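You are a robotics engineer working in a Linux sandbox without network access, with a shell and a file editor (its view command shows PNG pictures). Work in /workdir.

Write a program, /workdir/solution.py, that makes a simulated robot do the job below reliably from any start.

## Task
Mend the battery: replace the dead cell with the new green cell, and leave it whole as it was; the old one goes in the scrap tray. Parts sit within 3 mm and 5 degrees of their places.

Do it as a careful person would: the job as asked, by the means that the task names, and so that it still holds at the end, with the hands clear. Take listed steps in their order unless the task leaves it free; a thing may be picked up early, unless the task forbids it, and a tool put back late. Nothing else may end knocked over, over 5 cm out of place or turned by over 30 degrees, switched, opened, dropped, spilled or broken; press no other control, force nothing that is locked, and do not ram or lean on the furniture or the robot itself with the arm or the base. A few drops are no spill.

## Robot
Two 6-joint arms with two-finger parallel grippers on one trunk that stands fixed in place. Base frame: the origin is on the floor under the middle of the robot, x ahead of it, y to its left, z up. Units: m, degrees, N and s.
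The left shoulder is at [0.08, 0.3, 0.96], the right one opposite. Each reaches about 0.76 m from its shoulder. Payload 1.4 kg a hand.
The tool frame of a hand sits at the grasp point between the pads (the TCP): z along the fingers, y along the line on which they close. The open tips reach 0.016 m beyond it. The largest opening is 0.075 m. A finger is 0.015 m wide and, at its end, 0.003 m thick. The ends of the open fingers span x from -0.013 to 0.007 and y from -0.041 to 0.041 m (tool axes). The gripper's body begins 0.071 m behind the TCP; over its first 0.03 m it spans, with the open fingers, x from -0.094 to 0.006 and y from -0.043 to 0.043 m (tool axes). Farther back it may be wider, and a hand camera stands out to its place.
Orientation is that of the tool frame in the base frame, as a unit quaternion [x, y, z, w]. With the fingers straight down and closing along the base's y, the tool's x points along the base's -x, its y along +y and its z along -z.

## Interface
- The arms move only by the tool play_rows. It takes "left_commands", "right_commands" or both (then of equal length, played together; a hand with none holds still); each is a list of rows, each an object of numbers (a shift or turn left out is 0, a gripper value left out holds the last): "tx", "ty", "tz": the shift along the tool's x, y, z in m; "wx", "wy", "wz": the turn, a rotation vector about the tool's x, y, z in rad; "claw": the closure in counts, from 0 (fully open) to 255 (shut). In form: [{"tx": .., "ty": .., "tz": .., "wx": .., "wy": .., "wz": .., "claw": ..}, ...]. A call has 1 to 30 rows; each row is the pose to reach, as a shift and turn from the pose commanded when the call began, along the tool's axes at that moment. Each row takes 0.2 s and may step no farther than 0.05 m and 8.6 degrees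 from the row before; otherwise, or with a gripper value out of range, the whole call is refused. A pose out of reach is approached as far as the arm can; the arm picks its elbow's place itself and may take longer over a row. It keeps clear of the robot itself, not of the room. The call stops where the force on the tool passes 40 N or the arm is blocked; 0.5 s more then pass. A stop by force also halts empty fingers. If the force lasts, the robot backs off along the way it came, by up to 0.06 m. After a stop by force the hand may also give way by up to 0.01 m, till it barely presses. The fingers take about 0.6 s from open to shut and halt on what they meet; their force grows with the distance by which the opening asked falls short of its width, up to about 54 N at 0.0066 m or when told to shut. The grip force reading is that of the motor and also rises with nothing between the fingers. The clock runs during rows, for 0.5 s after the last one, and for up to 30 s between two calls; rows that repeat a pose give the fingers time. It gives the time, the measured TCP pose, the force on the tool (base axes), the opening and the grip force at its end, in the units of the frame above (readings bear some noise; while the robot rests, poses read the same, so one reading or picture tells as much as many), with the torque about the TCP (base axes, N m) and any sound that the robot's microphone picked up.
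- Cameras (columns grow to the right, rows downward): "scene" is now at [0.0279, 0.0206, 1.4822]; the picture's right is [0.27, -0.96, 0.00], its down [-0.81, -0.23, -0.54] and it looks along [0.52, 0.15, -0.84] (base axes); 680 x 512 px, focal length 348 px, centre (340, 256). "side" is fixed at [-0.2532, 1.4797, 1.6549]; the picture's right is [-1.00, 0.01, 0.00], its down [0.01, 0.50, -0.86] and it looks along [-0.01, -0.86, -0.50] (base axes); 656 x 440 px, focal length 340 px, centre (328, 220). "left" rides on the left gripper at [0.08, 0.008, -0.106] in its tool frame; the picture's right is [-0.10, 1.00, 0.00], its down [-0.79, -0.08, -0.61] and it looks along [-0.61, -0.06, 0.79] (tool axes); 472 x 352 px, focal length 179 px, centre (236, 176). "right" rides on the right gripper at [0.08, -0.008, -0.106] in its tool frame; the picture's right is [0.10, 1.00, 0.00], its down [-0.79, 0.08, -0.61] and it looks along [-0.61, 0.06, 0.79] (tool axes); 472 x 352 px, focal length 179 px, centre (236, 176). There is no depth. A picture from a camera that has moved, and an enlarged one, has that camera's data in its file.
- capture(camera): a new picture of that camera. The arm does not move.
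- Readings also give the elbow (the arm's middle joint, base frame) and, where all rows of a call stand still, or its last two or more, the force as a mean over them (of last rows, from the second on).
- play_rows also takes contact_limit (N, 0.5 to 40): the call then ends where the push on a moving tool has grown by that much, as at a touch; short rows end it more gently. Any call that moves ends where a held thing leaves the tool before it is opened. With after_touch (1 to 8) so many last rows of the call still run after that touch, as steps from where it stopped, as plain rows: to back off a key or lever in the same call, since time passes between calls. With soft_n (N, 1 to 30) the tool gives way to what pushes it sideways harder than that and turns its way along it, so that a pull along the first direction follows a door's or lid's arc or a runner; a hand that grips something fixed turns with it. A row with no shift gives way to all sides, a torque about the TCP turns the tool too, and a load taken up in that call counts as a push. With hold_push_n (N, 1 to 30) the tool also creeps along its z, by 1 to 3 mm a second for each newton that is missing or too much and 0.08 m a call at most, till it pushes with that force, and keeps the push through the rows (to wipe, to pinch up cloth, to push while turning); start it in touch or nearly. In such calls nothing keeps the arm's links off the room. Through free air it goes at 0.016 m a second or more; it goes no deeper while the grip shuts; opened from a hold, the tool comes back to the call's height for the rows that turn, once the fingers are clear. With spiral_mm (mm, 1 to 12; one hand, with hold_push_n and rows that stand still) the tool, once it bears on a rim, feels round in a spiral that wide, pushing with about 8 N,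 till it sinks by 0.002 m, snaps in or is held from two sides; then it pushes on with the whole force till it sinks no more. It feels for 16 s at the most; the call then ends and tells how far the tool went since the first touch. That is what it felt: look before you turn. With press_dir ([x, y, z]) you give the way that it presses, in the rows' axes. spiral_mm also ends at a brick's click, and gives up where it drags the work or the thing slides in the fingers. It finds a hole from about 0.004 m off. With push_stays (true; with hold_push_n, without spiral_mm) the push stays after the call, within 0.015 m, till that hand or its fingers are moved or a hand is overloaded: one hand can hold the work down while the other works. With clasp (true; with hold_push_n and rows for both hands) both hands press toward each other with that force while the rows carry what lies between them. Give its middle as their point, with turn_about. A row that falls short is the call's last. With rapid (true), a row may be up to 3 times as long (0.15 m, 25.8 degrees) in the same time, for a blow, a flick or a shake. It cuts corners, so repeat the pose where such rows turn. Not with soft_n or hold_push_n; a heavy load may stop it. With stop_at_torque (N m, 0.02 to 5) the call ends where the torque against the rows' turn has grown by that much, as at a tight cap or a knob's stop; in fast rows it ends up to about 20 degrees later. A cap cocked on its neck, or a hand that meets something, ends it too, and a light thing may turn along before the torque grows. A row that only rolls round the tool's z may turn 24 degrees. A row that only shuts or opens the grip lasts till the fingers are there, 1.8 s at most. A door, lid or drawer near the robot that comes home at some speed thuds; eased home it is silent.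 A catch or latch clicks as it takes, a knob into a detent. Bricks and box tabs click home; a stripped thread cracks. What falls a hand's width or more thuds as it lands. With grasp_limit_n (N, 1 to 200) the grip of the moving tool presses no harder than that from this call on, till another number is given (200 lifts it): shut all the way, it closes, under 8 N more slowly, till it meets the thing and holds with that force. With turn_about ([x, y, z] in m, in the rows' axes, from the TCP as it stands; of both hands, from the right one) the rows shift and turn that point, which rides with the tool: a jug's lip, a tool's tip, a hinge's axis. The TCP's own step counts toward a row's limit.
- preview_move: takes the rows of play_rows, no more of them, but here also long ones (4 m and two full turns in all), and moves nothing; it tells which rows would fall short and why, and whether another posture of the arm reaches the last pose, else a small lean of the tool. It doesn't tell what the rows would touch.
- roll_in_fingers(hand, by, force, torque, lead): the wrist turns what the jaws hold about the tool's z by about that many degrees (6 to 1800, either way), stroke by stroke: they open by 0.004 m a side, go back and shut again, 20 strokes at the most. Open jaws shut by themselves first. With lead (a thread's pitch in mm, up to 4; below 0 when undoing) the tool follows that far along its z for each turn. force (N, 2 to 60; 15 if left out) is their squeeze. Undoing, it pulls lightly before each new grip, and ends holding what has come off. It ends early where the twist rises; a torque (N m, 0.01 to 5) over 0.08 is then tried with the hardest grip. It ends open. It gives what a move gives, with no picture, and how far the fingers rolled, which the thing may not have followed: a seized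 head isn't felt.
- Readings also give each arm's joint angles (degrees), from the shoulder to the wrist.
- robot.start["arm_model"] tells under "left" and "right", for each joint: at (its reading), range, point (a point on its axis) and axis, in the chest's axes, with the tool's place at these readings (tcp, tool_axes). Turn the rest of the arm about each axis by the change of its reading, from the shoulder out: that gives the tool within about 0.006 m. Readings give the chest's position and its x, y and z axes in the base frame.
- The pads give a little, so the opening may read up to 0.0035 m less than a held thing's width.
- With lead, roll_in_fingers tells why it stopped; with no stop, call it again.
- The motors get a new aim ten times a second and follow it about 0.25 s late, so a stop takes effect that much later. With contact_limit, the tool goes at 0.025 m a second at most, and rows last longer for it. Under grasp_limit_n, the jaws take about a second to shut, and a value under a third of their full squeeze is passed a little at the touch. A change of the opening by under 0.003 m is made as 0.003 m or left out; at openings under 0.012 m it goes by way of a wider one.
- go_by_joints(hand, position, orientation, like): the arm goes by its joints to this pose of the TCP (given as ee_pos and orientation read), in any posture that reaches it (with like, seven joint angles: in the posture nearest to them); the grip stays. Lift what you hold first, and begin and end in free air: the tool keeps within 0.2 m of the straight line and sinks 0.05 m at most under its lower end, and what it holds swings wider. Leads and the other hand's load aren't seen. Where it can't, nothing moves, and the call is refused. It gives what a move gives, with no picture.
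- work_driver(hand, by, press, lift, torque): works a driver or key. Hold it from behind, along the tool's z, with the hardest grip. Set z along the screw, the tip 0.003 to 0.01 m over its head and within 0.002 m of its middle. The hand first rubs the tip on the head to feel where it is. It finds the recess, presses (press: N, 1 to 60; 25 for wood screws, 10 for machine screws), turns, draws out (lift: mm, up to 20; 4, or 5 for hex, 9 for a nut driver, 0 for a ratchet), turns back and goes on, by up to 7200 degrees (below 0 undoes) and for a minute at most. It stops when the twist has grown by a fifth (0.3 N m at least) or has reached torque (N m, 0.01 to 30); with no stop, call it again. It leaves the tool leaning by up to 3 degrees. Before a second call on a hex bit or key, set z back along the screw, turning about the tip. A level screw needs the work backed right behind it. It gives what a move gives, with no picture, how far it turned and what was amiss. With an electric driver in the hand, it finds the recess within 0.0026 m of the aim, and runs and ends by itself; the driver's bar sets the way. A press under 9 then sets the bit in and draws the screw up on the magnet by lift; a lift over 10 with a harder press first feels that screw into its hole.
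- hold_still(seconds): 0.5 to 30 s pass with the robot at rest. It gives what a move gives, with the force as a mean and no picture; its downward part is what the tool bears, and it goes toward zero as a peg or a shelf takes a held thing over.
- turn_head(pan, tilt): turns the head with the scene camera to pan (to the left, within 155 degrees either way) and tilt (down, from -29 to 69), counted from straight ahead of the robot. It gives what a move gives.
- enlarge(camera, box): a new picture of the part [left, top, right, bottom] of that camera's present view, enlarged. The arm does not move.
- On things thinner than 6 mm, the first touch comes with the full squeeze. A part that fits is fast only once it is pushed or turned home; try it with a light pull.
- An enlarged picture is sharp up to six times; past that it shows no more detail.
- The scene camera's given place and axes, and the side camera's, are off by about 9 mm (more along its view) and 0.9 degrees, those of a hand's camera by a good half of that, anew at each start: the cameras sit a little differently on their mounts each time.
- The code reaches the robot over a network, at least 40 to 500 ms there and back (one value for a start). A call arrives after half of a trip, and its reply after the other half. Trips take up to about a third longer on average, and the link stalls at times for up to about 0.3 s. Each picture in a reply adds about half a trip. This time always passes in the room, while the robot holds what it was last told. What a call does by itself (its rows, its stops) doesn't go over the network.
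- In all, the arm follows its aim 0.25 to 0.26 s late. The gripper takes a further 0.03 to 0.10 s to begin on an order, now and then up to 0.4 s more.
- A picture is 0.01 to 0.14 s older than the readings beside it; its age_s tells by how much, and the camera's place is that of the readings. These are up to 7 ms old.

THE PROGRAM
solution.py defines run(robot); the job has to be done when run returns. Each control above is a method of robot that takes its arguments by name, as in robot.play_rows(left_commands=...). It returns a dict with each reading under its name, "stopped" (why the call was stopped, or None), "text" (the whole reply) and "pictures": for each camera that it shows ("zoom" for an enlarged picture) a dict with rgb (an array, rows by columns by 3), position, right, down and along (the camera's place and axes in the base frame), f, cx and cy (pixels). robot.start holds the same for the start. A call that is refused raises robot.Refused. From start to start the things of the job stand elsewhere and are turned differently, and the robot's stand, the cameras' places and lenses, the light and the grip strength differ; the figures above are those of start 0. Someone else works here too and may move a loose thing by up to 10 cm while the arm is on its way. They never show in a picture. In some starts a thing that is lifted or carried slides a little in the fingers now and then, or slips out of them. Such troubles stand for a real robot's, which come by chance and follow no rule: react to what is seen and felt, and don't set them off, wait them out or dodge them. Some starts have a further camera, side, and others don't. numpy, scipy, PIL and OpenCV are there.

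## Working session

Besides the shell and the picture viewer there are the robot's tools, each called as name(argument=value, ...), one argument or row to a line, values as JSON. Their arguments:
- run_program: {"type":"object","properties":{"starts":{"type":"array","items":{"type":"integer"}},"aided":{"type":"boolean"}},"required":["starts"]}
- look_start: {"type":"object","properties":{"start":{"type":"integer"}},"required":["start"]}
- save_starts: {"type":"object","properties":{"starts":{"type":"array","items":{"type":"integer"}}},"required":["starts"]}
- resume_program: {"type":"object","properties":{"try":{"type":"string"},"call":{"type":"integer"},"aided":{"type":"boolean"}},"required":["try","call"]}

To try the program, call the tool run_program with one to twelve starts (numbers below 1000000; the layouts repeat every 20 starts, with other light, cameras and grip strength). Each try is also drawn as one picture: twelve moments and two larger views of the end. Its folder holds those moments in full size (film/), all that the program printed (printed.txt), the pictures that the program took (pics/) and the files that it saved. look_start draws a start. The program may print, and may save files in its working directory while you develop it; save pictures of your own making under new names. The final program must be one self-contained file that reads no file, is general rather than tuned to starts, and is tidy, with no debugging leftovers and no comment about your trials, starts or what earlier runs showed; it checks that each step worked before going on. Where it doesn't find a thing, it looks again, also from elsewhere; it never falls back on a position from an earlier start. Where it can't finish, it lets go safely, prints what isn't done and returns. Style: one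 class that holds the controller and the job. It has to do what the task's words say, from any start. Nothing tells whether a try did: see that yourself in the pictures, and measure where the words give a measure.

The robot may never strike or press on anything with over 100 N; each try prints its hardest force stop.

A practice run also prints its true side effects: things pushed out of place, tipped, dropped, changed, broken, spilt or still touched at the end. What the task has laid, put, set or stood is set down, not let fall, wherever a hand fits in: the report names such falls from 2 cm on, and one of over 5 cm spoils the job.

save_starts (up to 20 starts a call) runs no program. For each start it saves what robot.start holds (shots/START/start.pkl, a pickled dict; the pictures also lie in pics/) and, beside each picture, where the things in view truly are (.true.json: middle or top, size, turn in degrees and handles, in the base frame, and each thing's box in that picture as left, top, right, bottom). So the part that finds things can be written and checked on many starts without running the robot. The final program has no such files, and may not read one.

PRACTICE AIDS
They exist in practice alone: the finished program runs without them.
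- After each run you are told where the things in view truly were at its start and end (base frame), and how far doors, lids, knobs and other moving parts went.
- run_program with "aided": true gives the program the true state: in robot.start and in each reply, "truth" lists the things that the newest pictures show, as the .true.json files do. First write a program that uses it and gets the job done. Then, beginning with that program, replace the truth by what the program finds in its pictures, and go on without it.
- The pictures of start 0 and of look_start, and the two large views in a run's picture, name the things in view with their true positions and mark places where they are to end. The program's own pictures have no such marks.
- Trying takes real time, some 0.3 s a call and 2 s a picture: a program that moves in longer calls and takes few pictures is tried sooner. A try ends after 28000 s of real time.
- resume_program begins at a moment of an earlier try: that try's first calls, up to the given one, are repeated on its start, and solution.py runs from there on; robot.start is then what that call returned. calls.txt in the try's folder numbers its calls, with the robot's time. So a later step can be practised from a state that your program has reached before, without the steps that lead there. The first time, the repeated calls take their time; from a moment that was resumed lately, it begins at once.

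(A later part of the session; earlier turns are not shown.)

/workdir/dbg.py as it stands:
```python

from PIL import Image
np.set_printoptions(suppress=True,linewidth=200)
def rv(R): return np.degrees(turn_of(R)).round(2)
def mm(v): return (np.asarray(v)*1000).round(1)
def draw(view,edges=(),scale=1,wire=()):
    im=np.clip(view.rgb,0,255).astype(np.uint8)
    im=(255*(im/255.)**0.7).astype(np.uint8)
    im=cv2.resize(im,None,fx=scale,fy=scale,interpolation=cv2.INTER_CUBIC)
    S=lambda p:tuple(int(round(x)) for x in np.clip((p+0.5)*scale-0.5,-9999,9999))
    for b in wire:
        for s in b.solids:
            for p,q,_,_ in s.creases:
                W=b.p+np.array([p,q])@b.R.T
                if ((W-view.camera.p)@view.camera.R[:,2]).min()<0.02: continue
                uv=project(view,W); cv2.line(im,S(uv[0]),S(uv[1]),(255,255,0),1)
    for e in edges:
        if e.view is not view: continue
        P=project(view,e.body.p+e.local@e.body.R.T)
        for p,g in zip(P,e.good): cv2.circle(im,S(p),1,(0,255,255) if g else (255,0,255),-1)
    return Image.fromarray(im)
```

```bash
cd /workdir && ls && cat mk.sh && cat src/a_head.py
```

```text
col.py
dbg.py
dbg2.py
dev.py
dv.py
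e1.py
e2.py
e3.py
e4.py
e5.py
e6.py
e7.py
lib0.py
mk.sh
model.py
mont.py
pics
runs
shots
solution.py
src
start0
t1.py
t10.py
t11.py
t2.py
t3.py
t4.py
t5.py
t6.py
t7.py
t8.py
t9.py
topmap.py
v
vis.py
x1.py
#!/bin/bash
cat src/*.py dbg.py dbg2.py $1 > solution.py
"""Mends the battery: takes off its cover and clamp strip, swaps the dead cell for the new one and closes it again.

Every thing is a few coloured solids whose outlines are fitted to the pictures. One Kalman filter holds the places
of the things together with the errors of the cameras and the arms, so each look also calibrates the robot.
"""
from itertools import product
from types import SimpleNamespace

import cv2
import numpy as np
from scipy.ndimage import distance_transform_edt
from scipy.spatial import ConvexHull
from scipy.spatial.transform import Rotation as Rot

TABLE_Z = 0.74
UP = np.array([0.0, 0.0, 1.0])
HANDS = ("left", "right")
BENCH, BLACK, WHITE, GREEN, RED, BROWN, PINK, GREY, OTHER = range(9)
BENCH_RGB = np.array([100.0, 123.0, 144.0])
# Per colour: mean and spread of log(R/G) and of log(B/G), then the range of brightness.
COLOURS = {BENCH: (-0.21, 0.07, 0.16, 0.07, 0.42, 1.5), BLACK: (0.02, 0.16, -0.03, 0.19, 0.0, 0.62),
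           WHITE: (0.0, 0.07, -0.02, 0.08, 0.85, 9.0), GREEN: (-0.65, 0.36, -0.55, 0.30, 0.2, 2.2),
           RED: (1.2, 0.5, -0.08, 0.2, 0.25, 1.7), BROWN: (0.42, 0.17, -0.62, 0.30, 0.25, 1.7),
           PINK: (0.36, 0.13, 0.11, 0.08, 0.5, 2.0), GREY: (0.0, 0.1, 0.0, 0.12, 0.0, 0.9)}


# ---------------------------------------------------------------- geometry

def unit(v):
    return np.asarray(v, float) / np.linalg.norm(v, axis=-1, keepdims=True)


def turn(vector):
    return Rot.from_rotvec(vector).as_matrix()


def turn_of(R):
    return Rot.from_matrix(R).as_rotvec()


def about_z(degrees):
    return turn(np.multiply.outer(np.radians(degrees), UP))


def yaw_of(R):
    return np.degrees(np.arctan2(R[..., 1, 0], R[..., 0, 0]))


def wrap(degrees):
    return (degrees + 180.0) % 360.0 - 180.0


def skew(v):
    return np.cross(np.eye(3), v)


def poise(heading=0.0, lean=0.0, side=0.0):
    """Tool axes from above, its camera behind it as seen along the heading, the fingers tipped ahead and to the left."""
    angles = np.stack(np.broadcast_arrays(heading, side, -np.asarray(lean)), -1)
    return Rot.from_euler("ZXY", angles, degrees=True).as_matrix() @ np.diag([-1.0, 1.0, -1.0])


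# ---------------------------------------------------------------- shapes, given in mm

def hull(corners, colour, bevel=0.0):
    """A convex solid from its corners, grown by a rounded bevel."""
    corners = np.array(corners, float) / 1000.0
    shape = ConvexHull(corners)
    normals, creases = shape.equations[:, :3], []
    for i, neighbours in enumerate(shape.neighbors):
        for k, j in enumerate(neighbours):
            if j > i and normals[i] @ normals[j] < 0.9999:
                creases.append((*corners[np.delete(shape.simplices[i], k)], normals[i], normals[j]))
    planes = np.unique(shape.equations.round(7), axis=0) - [0, 0, 0, bevel / 1000.0]
    return SimpleNamespace(corners=corners, planes=planes, creases=creases, radius=bevel / 1000.0, colour=colour,
                           axis=None)


def box(x, y, z, colour, bevel=0.0):
    solid = hull(list(product(*[(min(span) + bevel, max(span) - bevel) for span in (x, y, z)])), colour, bevel)
    solid.corners = np.array(list(product(x, y, z))) / 1000.0
    return solid


def rod(x, radius, colour):
    """A cylinder round the x axis."""
    axis = np.array([[x[0], 0, 0], [x[1], 0, 0]]) / 1000.0
    corners = np.array(list(product(x, (-radius, radius), (-radius, radius)))) / 1000.0
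    planes = np.array([[-1, 0, 0, axis[0, 0]], [1, 0, 0, -axis[1, 0]]])
    return SimpleNamespace(corners=corners, planes=planes, creases=[], radius=radius / 1000.0, colour=colour, axis=axis)


def cell_shape(colour):
    """A cell about its middle; the red band marks its +x end."""
    return [rod((-32, 22.8), 9.25, colour), rod((22.8, 31.4), 9.25, RED)]


def shell_shape():
    """The shell about the middle of its underside, the connector toward +x: base, connector, board and end posts."""
    solids = [box((-124, 124), (-25, 25), (0, 8), BLACK, 1.2), box((120, 154.4), (-17, 17), (0, 16), BLACK, 1.4),
              box((-100, 100), (10.2, 21), (8, 9.5), GREEN)]
    for end in (-1, 1):
        solids.append(box((107.5 * end, 116 * end), (-14.5, 5.5), (8, 26.5), BLACK))
        solids.append(box((114 * end, 116 * end), (-14.5, 5.5), (26.5, 31), BLACK))
    return solids


def strip_shape():
    """The clamp strip about the middle of its underside: the part of the blade that shows white, and the handle."""
    return [box((-113.3, 113.3), (-7, 7), (1.5, 3.1), WHITE, 0.3), box((-35.2, 35.2), (-6.2, 6.2), (3, 12.2), WHITE, 0.7)]


def cover_shape():
    """The cover about the middle of its rim, and its label."""
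    return [box((-124, 124), (-25, 25), (0, 36), BLACK, 1.2), box((-75.2, 75.2), (-17.2, 17.2), (36, 36.1), WHITE)]


def tray_shape():
    solids = [box((-57, 57), (-39.5, 39.5), (0, 4), RED)]
    for side in (-1, 1):
        solids.append(box((-58, 58), (37.5 * side, 42.5 * side), (0, 25), RED, 1.5))
        solids.append(box((55 * side, 60 * side), (-40.5, 40.5), (0, 25), RED, 1.5))
    return solids


def finger_shape(width):
    """Both fingers in the tool's axes, at an opening given in m."""
    tip = [(x, y, 16) for x in (-3.5, 6.2) for y in (0, 2.6)]
    knuckle = [(-11.6, 0, 9), (6.6, 7.1, -10.5), (6.6, 0, -10.5)]
    root = [(5.7, 0, -56), (5.7, 26.9, -56), (-60.3, 0, -62), (-60.3, 8, -62)]
    return [hull([(x, side * (500 * width + y), z) for x, y, z in knuckle + rest], GREY)
            for side in (-1, 1) for rest in (tip, root)]


def hand_shape():
    """The gripper's body, the wrist and the camera on its stalk, in the tool's axes."""
    return [box((-96, 10), (-46, 46), (-104, -54), OTHER), box((-115, -8), (-36, 36), (-250, -100), OTHER),
            box((-20, 94), (-22, 22), (-135, -110), OTHER)]


def points_of(solids):
    return np.vstack([solid.corners for solid in solids])


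# ---------------------------------------------------------------- pictures

def bench_gain(rgb):
    """Gains that give the bench top its standard colour, or None where too little of it shows."""
    pixels = cv2.blur(rgb, (3, 3))[::2, ::2].reshape(-1, 3).astype(float)
    r, g, b = pixels.T
    blue = (b > 1.1 * r) & (g > 1.06 * r) & (b > 0.98 * g) & (b < 1.9 * r) & (g > 55)
    return BENCH_RGB / np.median(pixels[blue], 0) if blue.mean() > 0.04 else None


def likeness(rgb):
    """How well balanced pixels match each colour, from 0 to 1, along a new last axis."""
    r, g, b = np.moveaxis(rgb + 4.0, -1, 0)
    u, v, light = np.log(r / g), np.log(b / g), (r + g + b - 12.0) / BENCH_RGB.sum()
    out = np.zeros(rgb.shape[:-1] + (OTHER + 1,), np.float32)
    for colour, (u0, du, v0, dv, dim, bright) in COLOURS.items():
        far = ((u - u0) / du) ** 2 + ((v - v0) / dv) ** 2
        out[..., colour] = np.clip(np.minimum(light - dim, bright - light) / 0.12 + 0.5, 0, 1) / (1 + (far / 3) ** 3)
    out[..., BLACK] = np.maximum(out[..., BLACK], np.clip((0.3 - light) / 0.08, 0, 1))
    out[..., WHITE] = np.maximum(out[..., WHITE], np.clip((np.minimum(np.minimum(r, g), b) - 185) / 20, 0, 1))
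    return out


def project(view, points):
    local = (np.asarray(points) - view.camera.p) @ view.camera.R
    return view.centre + view.f * local[..., :2] / np.maximum(local[..., 2:], 1e-3)


def rays(view, pixels):
    flat = (np.asarray(pixels, float) - view.centre) / view.f
    return unit(np.concatenate([flat, np.ones(flat.shape[:-1] + (1,))], -1) @ view.camera.R.T)


def inside(view, pixels, margin=0):
    return ((pixels >= margin) & (pixels <= view.size - 1 - margin)).all(-1)


def sample(image, pixels):
    flat = np.asarray(pixels, np.float32).reshape(len(pixels), -1, 2)
    out = cv2.remap(image, flat[..., 0], flat[..., 1], cv2.INTER_LINEAR, borderMode=cv2.BORDER_REPLICATE)
    return out.reshape(np.shape(pixels)[:-1] + image.shape[2:])


def bench_grid(centre, half, step, height):
    """Level points round a centre; the first index runs along x, the second along y."""
    ticks = np.arange(-round(half / step), round(half / step) + 1) * step
    x, y = np.meshgrid(centre[0] + ticks, centre[1] + ticks, indexing="ij")
    return np.stack([x, y, np.full_like(x, height)], -1)


def cast(origin, ways, bodies):
    """Distance and colour of what each ray meets first; past the bodies lies the bench."""
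    depth, colour = np.full(len(ways), 9.0), np.full(len(ways), BENCH)
    for body in bodies:
        start, all_ways = (origin - body.p) @ body.R, ways @ body.R
        for solid in body.solids:
            middle = solid.corners.mean(0)
            size = np.linalg.norm(solid.corners - middle, axis=1).max()
            close = np.flatnonzero((middle - start) @ (middle - start) - (all_ways @ (middle - start)) ** 2 < size ** 2)
            way = all_ways[close]
            rate = solid.planes[:, :3] @ way.T
            meet = -(solid.planes[:, :3] @ start + solid.planes[:, 3])[:, None] / np.where(rate == 0, 1e-12, rate)
            near, far = np.where(rate < 0, meet, -9.0).max(0), np.where(rate >= 0, meet, 9.0).min(0)
            if solid.axis is not None:
                square, half = (way[:, 1:] ** 2).sum(1) + 1e-12, way[:, 1:] @ start[1:]
                chord = np.sqrt(np.maximum(half ** 2 - square * (start[1:] @ start[1:] - solid.radius ** 2), 0))
                near, far = np.maximum(near, (-half - chord) / square), np.minimum(far, (chord - half) / square)
            hit = (near < far) & (near > 0) & (near < depth[close])
            depth[close[hit]], colour[close[hit]] = near[hit], solid.colour
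    return depth, colour


def outline(solid, eye, step):
    """Points and tangents along the outline of a solid as seen from the eye, in its body's axes."""
    points, tangents = [np.zeros((0, 3))], [np.zeros((0, 3))]
    lines = [(a, b, m + n) for a, b, m, n in solid.creases
             if ((eye - a) @ m > solid.radius) != ((eye - a) @ n > solid.radius)]
    if solid.axis is not None:
        angle = np.linspace(0, 2 * np.pi, int(np.clip(9 * solid.radius / step, 10, 36)), endpoint=False)
        ring = np.stack([0 * angle, np.cos(angle), np.sin(angle)], 1)
        for end, sign in zip(solid.axis, (-1, 1)):
            lines.append((*solid.axis, sign * np.cross([1, 0, 0], eye - end)))
            points.append(end + ring * solid.radius)
            tangents.append(np.cross([1, 0, 0], ring))
    for a, b, outward in lines:
        length, along = np.linalg.norm(b - a), unit(b - a)
        count = int(np.clip(length / step, 1, 60))
        sight = eye - a - along * ((eye - a) @ along)
        side = unit(np.cross(along, sight))
        slant = min(solid.radius / np.linalg.norm(sight), 1.0)
        bulge = solid.radius * (side * np.sign(side @ outward) * np.sqrt(1 - slant ** 2) + unit(sight) * slant)
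        points.append(a + bulge + np.outer((np.arange(count) + 0.7) / (count + 0.4), b - a))
        tangents.append(np.tile(along, (count, 1)))
    return np.vstack(points), np.vstack(tangents)


def expected_edge(view, body, scene):
    """The points of a body's outline that should show between two known colours."""
    eye = view.camera.p
    scale = view.f / np.linalg.norm(body.p - eye)
    parts = [outline(solid, (eye - body.p) @ body.R, 7 / scale) for solid in body.solids if solid.colour != OTHER]
    local, tangent = (np.vstack(column) for column in zip(*parts))
    world = body.p + local @ body.R.T
    pixel = project(view, world)
    along = project(view, world + 1e-4 * tangent @ body.R.T) - pixel
    keep = inside(view, pixel, 5) & (np.linalg.norm(along, axis=1) > 1e-4)
    local, world, pixel, normal = local[keep], world[keep], pixel[keep], unit(along[keep])[:, ::-1] * [1, -1]
    across = pixel[:, None] + normal[:, None] * np.array([-3.5, -1.8, 0, 1.8, 3.5])[:, None]
    depth, colour = (a.reshape(-1, 5) for a in cast(eye, rays(view, across).reshape(-1, 3), scene))
    keep = ((depth[:, 2] > np.linalg.norm(world - eye, axis=1) - 0.003) & (colour != OTHER).all(1)
            & (colour[:, 0] == colour[:, 1]) & (colour[:, 3] == colour[:, 4]) & (colour[:, 1] != colour[:, 3])
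            & ((colour == GREY).any(1) == (body.solids[0].colour == GREY)) & ~np.isin(colour, (GREY, BLACK)).all(1))
    return SimpleNamespace(view=view, body=body, scale=scale, local=local[keep], pixel=pixel[keep], normal=normal[keep],
                           sides=colour[keep][:, [1, 3]])


def find_edge(edge, distance):
    """Looks across each expected point, up to that distance in m, for the step between its two colours."""
    edge.reach = reach = int(np.clip(distance * edge.scale, 2, 60))
    offsets, rows = np.arange(-reach - 4, reach + 5), np.arange(len(edge.pixel))
    spots = edge.pixel[:, None] + edge.normal[:, None] * offsets[:, None]
    along = edge.normal[:, None, ::-1] * [1, -1]
    profile = sum(sample(edge.view.rgb, spots + k * along) for k in (-1.5, 0, 1.5)) / 3
    like = likeness(profile)
    finger = (edge.sides == GREY).any(1)
    like[finger, :, BENCH] = 1 - like[finger][..., [GREY, BLACK]].max(2)
    before, after = (cv2.blur(like[rows, :, colours], (3, 1)) for colours in edge.sides.T)
    match = np.minimum(before[:, 1:-7], after[:, 7:-1])
    slope = np.linalg.norm(profile[:, 5:-3] - profile[:, 3:-5], axis=2)
    best = np.argmax(match * slope * (1 - 0.3 * (offsets[4:-4] / reach) ** 2), 1)
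    window = profile[rows[:, None], best[:, None] + np.arange(1, 8)]
    step = window[:, 5:].mean(1) - window[:, :2].mean(1)
    rise = np.maximum((np.diff(window, axis=1) * step[:, None]).sum(2), 0)
    rise = np.maximum(rise - 0.2 * rise.max(1, keepdims=True), 0)
    shift = offsets[4:-4][best] + rise @ (np.arange(6) - 2.5) / (rise.sum(1) + 1e-9)
    edge.found = edge.pixel + edge.normal * shift[:, None]
    edge.good = (match[rows, best] > 0.45) & (slope[rows, best] > 14) & inside(edge.view, edge.found, 3)
    return edge


def misfit(edge):
    """Per point: the error in pixels, its noise, and how it grows with a shift and turn of the body in its axes."""
    view, body = edge.view, edge.body
    world = body.p + edge.local @ body.R.T
    seen = (world - view.camera.p) @ view.camera.R
    slope = np.c_[edge.normal, -(edge.normal * seen[:, :2]).sum(1) / seen[:, 2]] * view.f / seen[:, 2:]
    slope = slope @ view.camera.R.T @ body.R
    error = ((project(view, world) - edge.found) * edge.normal).sum(1)
    return error, np.hypot(1.0, 0.0006 * view.f / seen[:, 2]), np.c_[slope, np.cross(edge.local, slope)]


def twist_of(frame):
    """Turns a shift and turn in a frame's axes into a twist about the base frame's origin."""
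    return np.block([[frame.R, skew(frame.p) @ frame.R], [np.zeros((3, 3)), frame.R]])


def colour_map(view, grid, step):
    """The likeness of each colour at the points of a grid."""
    blur = 0.4 * step * view.f / np.linalg.norm(grid.mean((0, 1)) - view.camera.p)
    return likeness(sample(cv2.GaussianBlur(view.rgb, (0, 0), max(blur, 0.3)), project(view, grid)))


def match_on_bench(view, parts, others, centre, radius, yaws):
    """The likeliest places of a thing, made of these parts, that lies on the bench: (score, middle, yaw), best first."""
    root, eye = parts[0], view.camera.p
    corners = np.vstack([(part.p + points_of(part.solids) @ part.R.T - root.p) @ root.R for part in parts])
    size = np.linalg.norm(corners[:, :2], axis=1).max()
    step, height = max(0.002, size / 40), TABLE_Z + 0.6 * np.ptp(corners[:, 2])
    patch = bench_grid(centre, size + np.ptp(corners[:, 2]) * 0.7 + 4 * step, step, height)
    grid = bench_grid(centre, step * (len(patch) // 2 + round(radius / step)), step, height)
    like = colour_map(view, grid, step)
    hidden = cast(eye, unit(grid - eye).reshape(-1, 3), others)[1].reshape(grid.shape[:2]) != BENCH
    like[hidden | ~inside(view, project(view, grid))] = 0.3
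    ways, found = unit(patch - eye).reshape(-1, 3), []
    for yaw in yaws:
        at, R = np.r_[centre[:2], TABLE_Z - corners[:, 2].min()], about_z(yaw) @ root.R.T
        ghosts = [SimpleNamespace(p=at + R @ (part.p - root.p), R=R @ part.R, solids=part.solids) for part in parts]
        colour = cast(eye, ways, ghosts)[1].reshape(patch.shape[:2])
        away = distance_transform_edt(colour == BENCH)
        colour[(away > 0) & ((away < 1.5) | (away > 4))] = OTHER
        masks = {c: (colour == c).astype(np.float32) for c in set(np.unique(colour)) - {OTHER}}
        weights = {c: min(mask.sum(), 400.0) ** 0.3 for c, mask in masks.items()}
        score = sum(cv2.matchTemplate(np.ascontiguousarray(like[..., c]), mask, cv2.TM_CCORR) * weights[c] / mask.sum()
                    for c, mask in masks.items()) / sum(weights.values())
        spot = np.unravel_index(np.argmax(score), score.shape)
        found.append((score[spot], at + np.r_[(np.array(spot) - len(score) // 2) * step, 0], yaw))
    return sorted(found, key=lambda entry: -entry[0])


# ---------------------------------------------------------------- arms

def chain_of(model, chest):
    used = np.linalg.norm(model["axis"], axis=1) > 0.5
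    return SimpleNamespace(used=used, at=np.radians(model["at"])[used], limits=np.radians(model["range"])[used].T,
                           points=np.array(model["point"])[used] + chest, axes=unit(np.array(model["axis"])[used]),
                           p=np.array(model["tcp"]) + chest, R=turn(turn_of(np.array(model["tool_axes"]).T)))


def forward(chain, angles):
    """The tool's place and axes at these joint angles (one set or many), with the joints' places and axes."""
    R = np.broadcast_to(np.eye(3), angles.shape[:-1] + (3, 3))
    shift, points, axes = np.zeros(R.shape[:-1]), [], []
    for point, axis, angle in zip(chain.points, chain.axes, np.moveaxis(angles - chain.at, -1, 0)):
        points.append(R @ point + shift)
        axes.append(R @ axis)
        R = R @ turn(np.multiply.outer(angle, axis))
        shift = points[-1] - R @ point
    return R @ chain.p + shift, R @ chain.R, np.stack(points, -2), np.stack(axes, -2)


def inverse(chain, p, R, seed=None):
    """Joint angles for tool poses (one or many), and how far in m they fall short."""
    if seed is None:
        way, known = p - chain.points[0], chain.p - chain.points[0]
        seed = np.tile(np.radians([0.0, 40.0, 75.0, 50.0, 90.0, 0.0]), p.shape[:-1] + (1,))
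        seed[..., 0] = chain.at[0] + chain.axes[0, 2] * (np.arctan2(way[..., 1], way[..., 0]) - np.arctan2(known[1], known[0]))
    angles = seed
    for _ in range(25):
        at, axes_now, points, axes = forward(chain, angles)
        error = np.concatenate([p - at, 0.2 * turn_of(R @ np.swapaxes(axes_now, -1, -2))], -1)
        if np.abs(error).max() < 1e-6:
            break
        slope = np.concatenate([np.cross(axes, at[..., None, :] - points), 0.2 * axes], -1)
        change = np.linalg.solve(slope @ np.swapaxes(slope, -1, -2) + 2e-5 * np.eye(6), slope @ error[..., None])[..., 0]
        angles = np.clip(angles + change / np.maximum(1.0, np.abs(change).max(-1, keepdims=True) / 0.35), *chain.limits)
    return angles, np.linalg.norm(error, axis=-1)


def claw_for(opening):
    return int(round(255 * np.clip(1 - opening / 0.075, 0, 1)))
```

```bash
cd /workdir && cat src/b_core.py src/c_move.py
```

```text
# ---------------------------------------------------------------- the job

# How far a frame may be from where it is thought to be: three shifts in mm, three turns in degrees.
FIXED = (0.02, 0.02, 0.02, 0.01, 0.01, 0.01)
SEATED = (0.3, 0.3, 0.2, 0.2, 0.1, 0.15)
LYING = (8, 8, 0.2, 0.1, 0.1, 6)
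NUDGED = (3, 3, 0, 0, 0, 1.5)
HELD = (4, 1, 3, 2, 5, 1.5)
LOOSE = (5, 5, 4, 5, 4, 4)
SLACK = (1.2, 1.2, 1.2, 0.5, 0.5, 0.5)
PICTURE_BIAS = (0.15, 0.15, 0.15, 0.08, 0.08, 0.08)
# Where the parts sit in the shell.
COVER_SEAT = np.array([0.0, 0.0, 0.008])
STRIP_SEAT = np.array([0.0, -0.0045, 0.0265])
CELL_SEATS = [np.array([x, -0.0045, 0.0172]) for x in (-0.07, 0.0, 0.07)]


def variance(spread):
    return np.r_[np.array(spread[:3]) / 1000.0, np.radians(spread[3:])] ** 2


class Trouble(Exception):
    """A step did not work."""


class BatteryMender:
    """The controller and the job."""

    def __init__(self, robot):
        self.robot, self.reading = robot, robot.start
        self.frames, self.cov = [], np.zeros((0, 0))
        self.neck = self.add(None, FIXED)
        self.cameras = {"scene": self.add(self.neck, (7, 7, 9, 0.7, 0.7, 0.7))}
        self.lenses = dict(robot.start["pictures"])
        self.gains = dict.fromkeys(self.lenses, np.ones(3))
        self.neck.at, self.neck.axes = self.camera_pose(self.lenses["scene"])
        self.arms = {hand: self.add_arm(hand) for hand in HANDS}
        self.shell = self.add(None, LYING, shell_shape(), "battery")
        self.cover = self.add(self.shell, SEATED, cover_shape(), "cover", COVER_SEAT)
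        self.strip = self.add(self.shell, SEATED, strip_shape(), "clamp strip", STRIP_SEAT)
        self.cells = [self.add(self.shell, SEATED, cell_shape(GREEN), "cell", seat) for seat in CELL_SEATS]
        self.new_cell = self.add(None, LYING, cell_shape(GREEN), "new cell")
        self.tray = self.add(None, LYING, tray_shape(), "scrap tray")
        self.things = [self.shell, self.cover, self.strip, *self.cells, self.new_cell, self.tray]
        self.note(robot.start)

    # ------------------------------------------------------------ what is known, and how well

    def add(self, parent, spread, solids=(), name="", at=(0, 0, 0), axes=np.eye(3), chain=None):
        """A new frame, whose place in its parent's axes (with a chain: whose joints' errors) the filter estimates."""
        first = len(self.cov)
        frame = SimpleNamespace(slot=slice(first, first + 6), parent=parent, at=np.array(at, float), axes=axes,
                                solids=list(solids), name=name, chain=chain, errors=np.zeros(6), known=False)
        self.frames.append(frame)
        self.cov = np.pad(self.cov, (0, 6))
        self.cov[frame.slot, frame.slot] = np.diag(np.radians(spread) ** 2 if chain else variance(spread))
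        return frame

    def add_arm(self, hand):
        chain = chain_of(self.reading["arm_model"][hand], np.array(self.reading["chest position"]))
        base = self.add(None, (4, 4, 4, 0.01, 0.01, 0.01))
        joints = self.add(base, (0.6, 0.6, 0.7, 2.5, 2.5, 2.5), chain=chain)
        tool = self.add(joints, SLACK, hand_shape())
        fingers = self.add(tool, FIXED, name="fingers")
        (p, R), (eye, axes) = self.tool_reading(hand), self.camera_pose(self.lenses[hand])
        self.cameras[hand] = self.add(tool, (4.5, 4.5, 4.5, 0.45, 0.45, 0.45), at=(eye - p) @ R, axes=R.T @ axes)
        return SimpleNamespace(hand=hand, chain=chain, base=base, joints=joints, tool=tool, fingers=fingers, p=p, R=R)

    @staticmethod
    def camera_pose(picture):
        return np.array(picture["position"]), turn(turn_of(np.stack([picture[k] for k in ("right", "down", "along")], 1)))

    def tool_reading(self, hand):
        return np.array(self.reading[hand + "_ee_pos"]), Rot.from_quat(self.reading[hand + "_orientation"]).as_matrix()

    def note(self, reply):
        """Takes in a call's readings. What was learnt about an arm's slack fades as the arm moves."""
        self.reading = {**self.reading, **reply}
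        for hand, arm in self.arms.items():
            p, R = self.tool_reading(hand)
            keep = np.exp(-np.linalg.norm(p - arm.p) / 0.15 - np.linalg.norm(turn_of(R @ arm.R.T)))
            slot, arm.p, arm.R = arm.tool.slot, p, R
            arm.tool.at, arm.tool.axes = keep * arm.tool.at, turn(keep * turn_of(arm.tool.axes))
            self.cov[slot] *= keep
            self.cov[:, slot] *= keep
            self.cov[slot, slot] += np.diag(variance(SLACK)) * (1 - keep ** 2)
            seed = np.radians(self.reading[hand + "_joint angles"])[arm.chain.used]
            arm.joints.angles = inverse(arm.chain, p, R, seed)[0]
            arm.width = self.reading[hand + "_width"]
            arm.fingers.solids = finger_shape(arm.width)
        self.update()
        return reply

    def update(self):
        """Works out each frame's pose in the base frame (p, R), and how the filter's state moves it (J)."""
        world = SimpleNamespace(p=np.zeros(3), R=np.eye(3), J=np.zeros((6, len(self.cov))))
        for frame in sorted(self.frames, key=lambda f: len(self.lineage(f))):
            parent = frame.parent or world
            frame.J = parent.J.copy()
            if frame.chain:
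                frame.at, frame.axes, points, axes = forward(frame.chain, frame.angles + frame.errors)
                frame.J[:, frame.slot] = twist_of(parent) @ np.c_[np.cross(points, axes), axes].T
            frame.p, frame.R = parent.p + parent.R @ frame.at, parent.R @ frame.axes
            if not frame.chain:
                frame.J[:, frame.slot] = twist_of(frame)

    def lineage(self, frame):
        return [frame] + self.lineage(frame.parent) if frame else []

    def parts_of(self, thing):
        """The thing and all that sits in it."""
        return [thing] + [part for part in self.things if part.parent is thing]

    def put(self, thing, parent, at, axes, spread):
        """Gives a thing a new place in a new parent's axes, and forgets what was known of the old one."""
        thing.parent, thing.at, thing.axes = parent, np.array(at, float), axes
        self.cov[thing.slot] = self.cov[:, thing.slot] = 0
        self.cov[thing.slot, thing.slot] = np.diag(variance(spread))
        self.update()

    def lay(self, thing, p, yaw, spread=LYING):
        self.put(thing, None, [p[0], p[1], TABLE_Z - points_of(thing.solids)[:, 2].min()], about_z(yaw), spread)

    def nudge(self, change):
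        for frame in self.frames:
            own = change[frame.slot]
            if frame.chain:
                frame.errors = frame.errors + own
            else:
                frame.at, frame.axes = frame.at + frame.axes @ own[:3], frame.axes @ turn(own[3:])
        self.update()

    def snapshot(self):
        return self.cov.copy(), [dict(vars(frame)) for frame in self.frames]

    def restore(self, snapshot):
        self.cov = snapshot[0].copy()
        for frame, state in zip(self.frames, snapshot[1]):
            vars(frame).update(state)

    # ------------------------------------------------------------ seeing

    def scene(self):
        hands = [part for arm in self.arms.values() for part in (arm.tool, arm.fingers)]
        return [thing for thing in self.things if self.lineage(thing)[-1].known or len(self.lineage(thing)) > 2] + hands

    def shoot(self, camera, points=None, margin=0.015):
        """A view from that camera, enlarged round these points if any are given."""
        lens, frame = self.lenses[camera], self.cameras[camera]
        size = np.array(lens["rgb"].shape[1::-1], float)
        if points is None:
            picture = self.note(self.robot.capture(camera=camera))["pictures"][camera]
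        else:
            whole = SimpleNamespace(camera=frame, f=lens["f"], centre=np.array([lens["cx"], lens["cy"]]))
            pixels = np.clip(project(whole, points), 0, size)
            pad = 2 * margin * lens["f"] / np.linalg.norm(np.mean(points, 0) - frame.p)
            half = size * np.clip(((np.ptp(pixels, axis=0) + pad) / size).max(), 1 / 6, 1) / 2
            middle = np.clip((pixels.min(0) + pixels.max(0)) / 2, half, size - half)
            corners = np.r_[middle - half, middle + half].round().astype(int).tolist()
            picture = self.note(self.robot.enlarge(camera=camera, box=corners))["pictures"]["zoom"]
        if camera == "scene":
            self.neck.at, self.neck.axes = self.camera_pose(picture)
            self.update()
        gain = bench_gain(picture["rgb"])
        self.gains[camera] = self.gains[camera] if gain is None else gain
        rgb = (picture["rgb"] * self.gains[camera]).astype(np.float32)
        return SimpleNamespace(rgb=rgb, camera=frame, f=picture["f"], size=np.array(rgb.shape[1::-1]),
                               centre=np.array([picture["cx"], picture["cy"]]) - 0.5)

    def fit(self, views, things, reaches, guess=None):
        """Corrects the filter till the things' outlines lie on the edges in the views, searching by these reaches in m.

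        Each thing gets a score, the share of its expected outline that was found. A guess is a change of the
        state from which to begin.
        """
        stiffness, moved = np.linalg.inv(self.cov), np.zeros(len(self.cov)) if guess is None else guess.copy()
        self.nudge(moved)
        matrix, edges = stiffness, []
        for reach in reaches:
            edges = [expected_edge(view, thing, self.scene()) for view in views for thing in things
                     if thing in self.things or thing.parent is view.camera.parent]
            edges = [find_edge(edge, reach) for edge in edges if len(edge.pixel)]
            for softness in (0.6, 0.35, 0.2, 0.1):
                matrix, pull = stiffness.copy(), stiffness @ moved
                for edge in edges:
                    error, noise, rows = misfit(edge)
                    weight = edge.good / noise ** 2 / (1 + (error / np.maximum(softness * edge.reach, 0.6 * noise)) ** 2) ** 2
                    firm = rows.T @ (rows * weight[:, None])
                    ease = np.linalg.inv(np.eye(6) + firm * variance(PICTURE_BIAS))
                    link = np.linalg.solve(twist_of(edge.body), edge.body.J - edge.view.camera.J)
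                    matrix += link.T @ ease @ firm @ link
                    pull += link.T @ ease @ rows.T @ (weight * error)
                change = -np.linalg.solve(matrix, pull)
                self.nudge(change)
                moved += change
        self.cov = np.linalg.inv((matrix + matrix.T) / 2)
        for edge in edges:
            error, noise, _ = misfit(edge)
            edge.good &= np.abs(error) < noise
        for thing in things:
            good = np.concatenate([np.zeros(0, bool)] + [edge.good for edge in edges if edge.body is thing])
            thing.count, thing.score = len(good), good.sum() / max(len(good), 1)
        return edges

    def look(self, things, cameras=("scene",), reach=0.004):
        """Fits the things in new pictures. Those that are not where they should be are left out, and returned."""
        points = np.vstack([thing.p + points_of(thing.solids) @ thing.R.T for thing in things])
        views = [self.shoot(camera, points if camera == "scene" else None) for camera in cameras]
        fingers = [self.arms[camera].fingers for camera in cameras if camera in self.arms]
        for thing in things:
            if thing.parent is None:
                self.cov[thing.slot, thing.slot] += np.diag(variance(NUDGED))
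        before = self.snapshot()
        self.fit(views, things + fingers, [reach, reach / 2, 0.002])
        missing = [thing for thing in things if thing.score < 0.4 and thing.count > 10]
        if missing:
            self.restore(before)
            self.fit(views, [thing for thing in things if thing not in missing] + fingers, [reach, reach / 2, 0.002])
        return missing

    def align_eye(self, arm, thing):
        """The first look of a hand's camera, when the arm may still be degrees off: the thing is searched for."""
        view, yaw = self.shoot(arm.hand), yaw_of(thing.R)
        parts = self.parts_of(thing)
        _, middle, seen = match_on_bench(view, parts, [arm.tool, arm.fingers], thing.p, 0.045, yaw + np.arange(-9, 10, 3))[0]
        link = np.linalg.solve(twist_of(thing), thing.J - view.camera.J)[[0, 1, 5]]
        off = np.r_[((middle - thing.p) @ thing.R)[:2], np.radians(seen - yaw)]
        self.fit([view], parts + [arm.fingers], [0.012, 0.006, 0.003], self.cov @ link.T @ np.linalg.solve(link @ self.cov @ link.T, off))

    # ------------------------------------------------------------ moving

    def angles_for(self, arm, p, R, seed=None):
        """The joint readings at which the tool truly has this pose (or poses), and how far they fall short."""
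        axes = R @ arm.tool.axes.T
        angles, short = inverse(arm.chain, p - axes @ arm.tool.at - arm.base.p, axes, seed)
        return angles - arm.joints.errors, short

    def play(self, arm, rows, **options):
        return self.note(self.robot.play_rows(**{arm.hand + "_commands": rows}, **options))

    def move(self, arm, p, R=None, step=0.025, claw=None, **options):
        """Takes the tool to a pose along a straight line."""
        R = arm.tool.R if R is None else R
        angles, short = self.angles_for(arm, np.asarray(p, float), R)
        if short > 0.004:
            raise Trouble(f"the {arm.hand} hand cannot reach {np.round(p, 3)}")
        goal = forward(arm.chain, angles)[0]
        swing = np.degrees(np.abs(angles - arm.joints.angles))
        count = int(np.clip(np.ceil(max(np.linalg.norm(goal - arm.p) / step, (swing[0] + swing[3:].sum()) / 7.5)), 1, 30))
        shares = np.arange(1, count + 1)[:, None] / count
        axes = forward(arm.chain, arm.joints.angles + shares * (angles - arm.joints.angles))[1]
        rows = [dict(zip(("tx", "ty", "tz", "wx", "wy", "wz"), row.tolist()))
                for row in np.c_[shares * (goal - arm.p) @ arm.R, turn_of(arm.R.T @ axes)]]
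        if claw is not None:
            rows[0]["claw"] = claw
        return self.play(arm, rows, **options)

    def settle(self, arm, p, R, within=0.0012, lever=0.06, **options):
        """Moves till the readings say that the tool is there, in spite of the joints' friction."""
        for _ in range(5):
            self.move(arm, p, R, **options)
            if np.linalg.norm(np.r_[arm.tool.p - p, lever * turn_of(R.T @ arm.tool.R)]) < within:
                break

    def rise(self, arm, by, **options):
        return self.move(arm, arm.tool.p + by * UP, **options)

    def grip(self, arm, opening):
        return self.play(arm, [{"claw": claw_for(opening)}] * 2)
```

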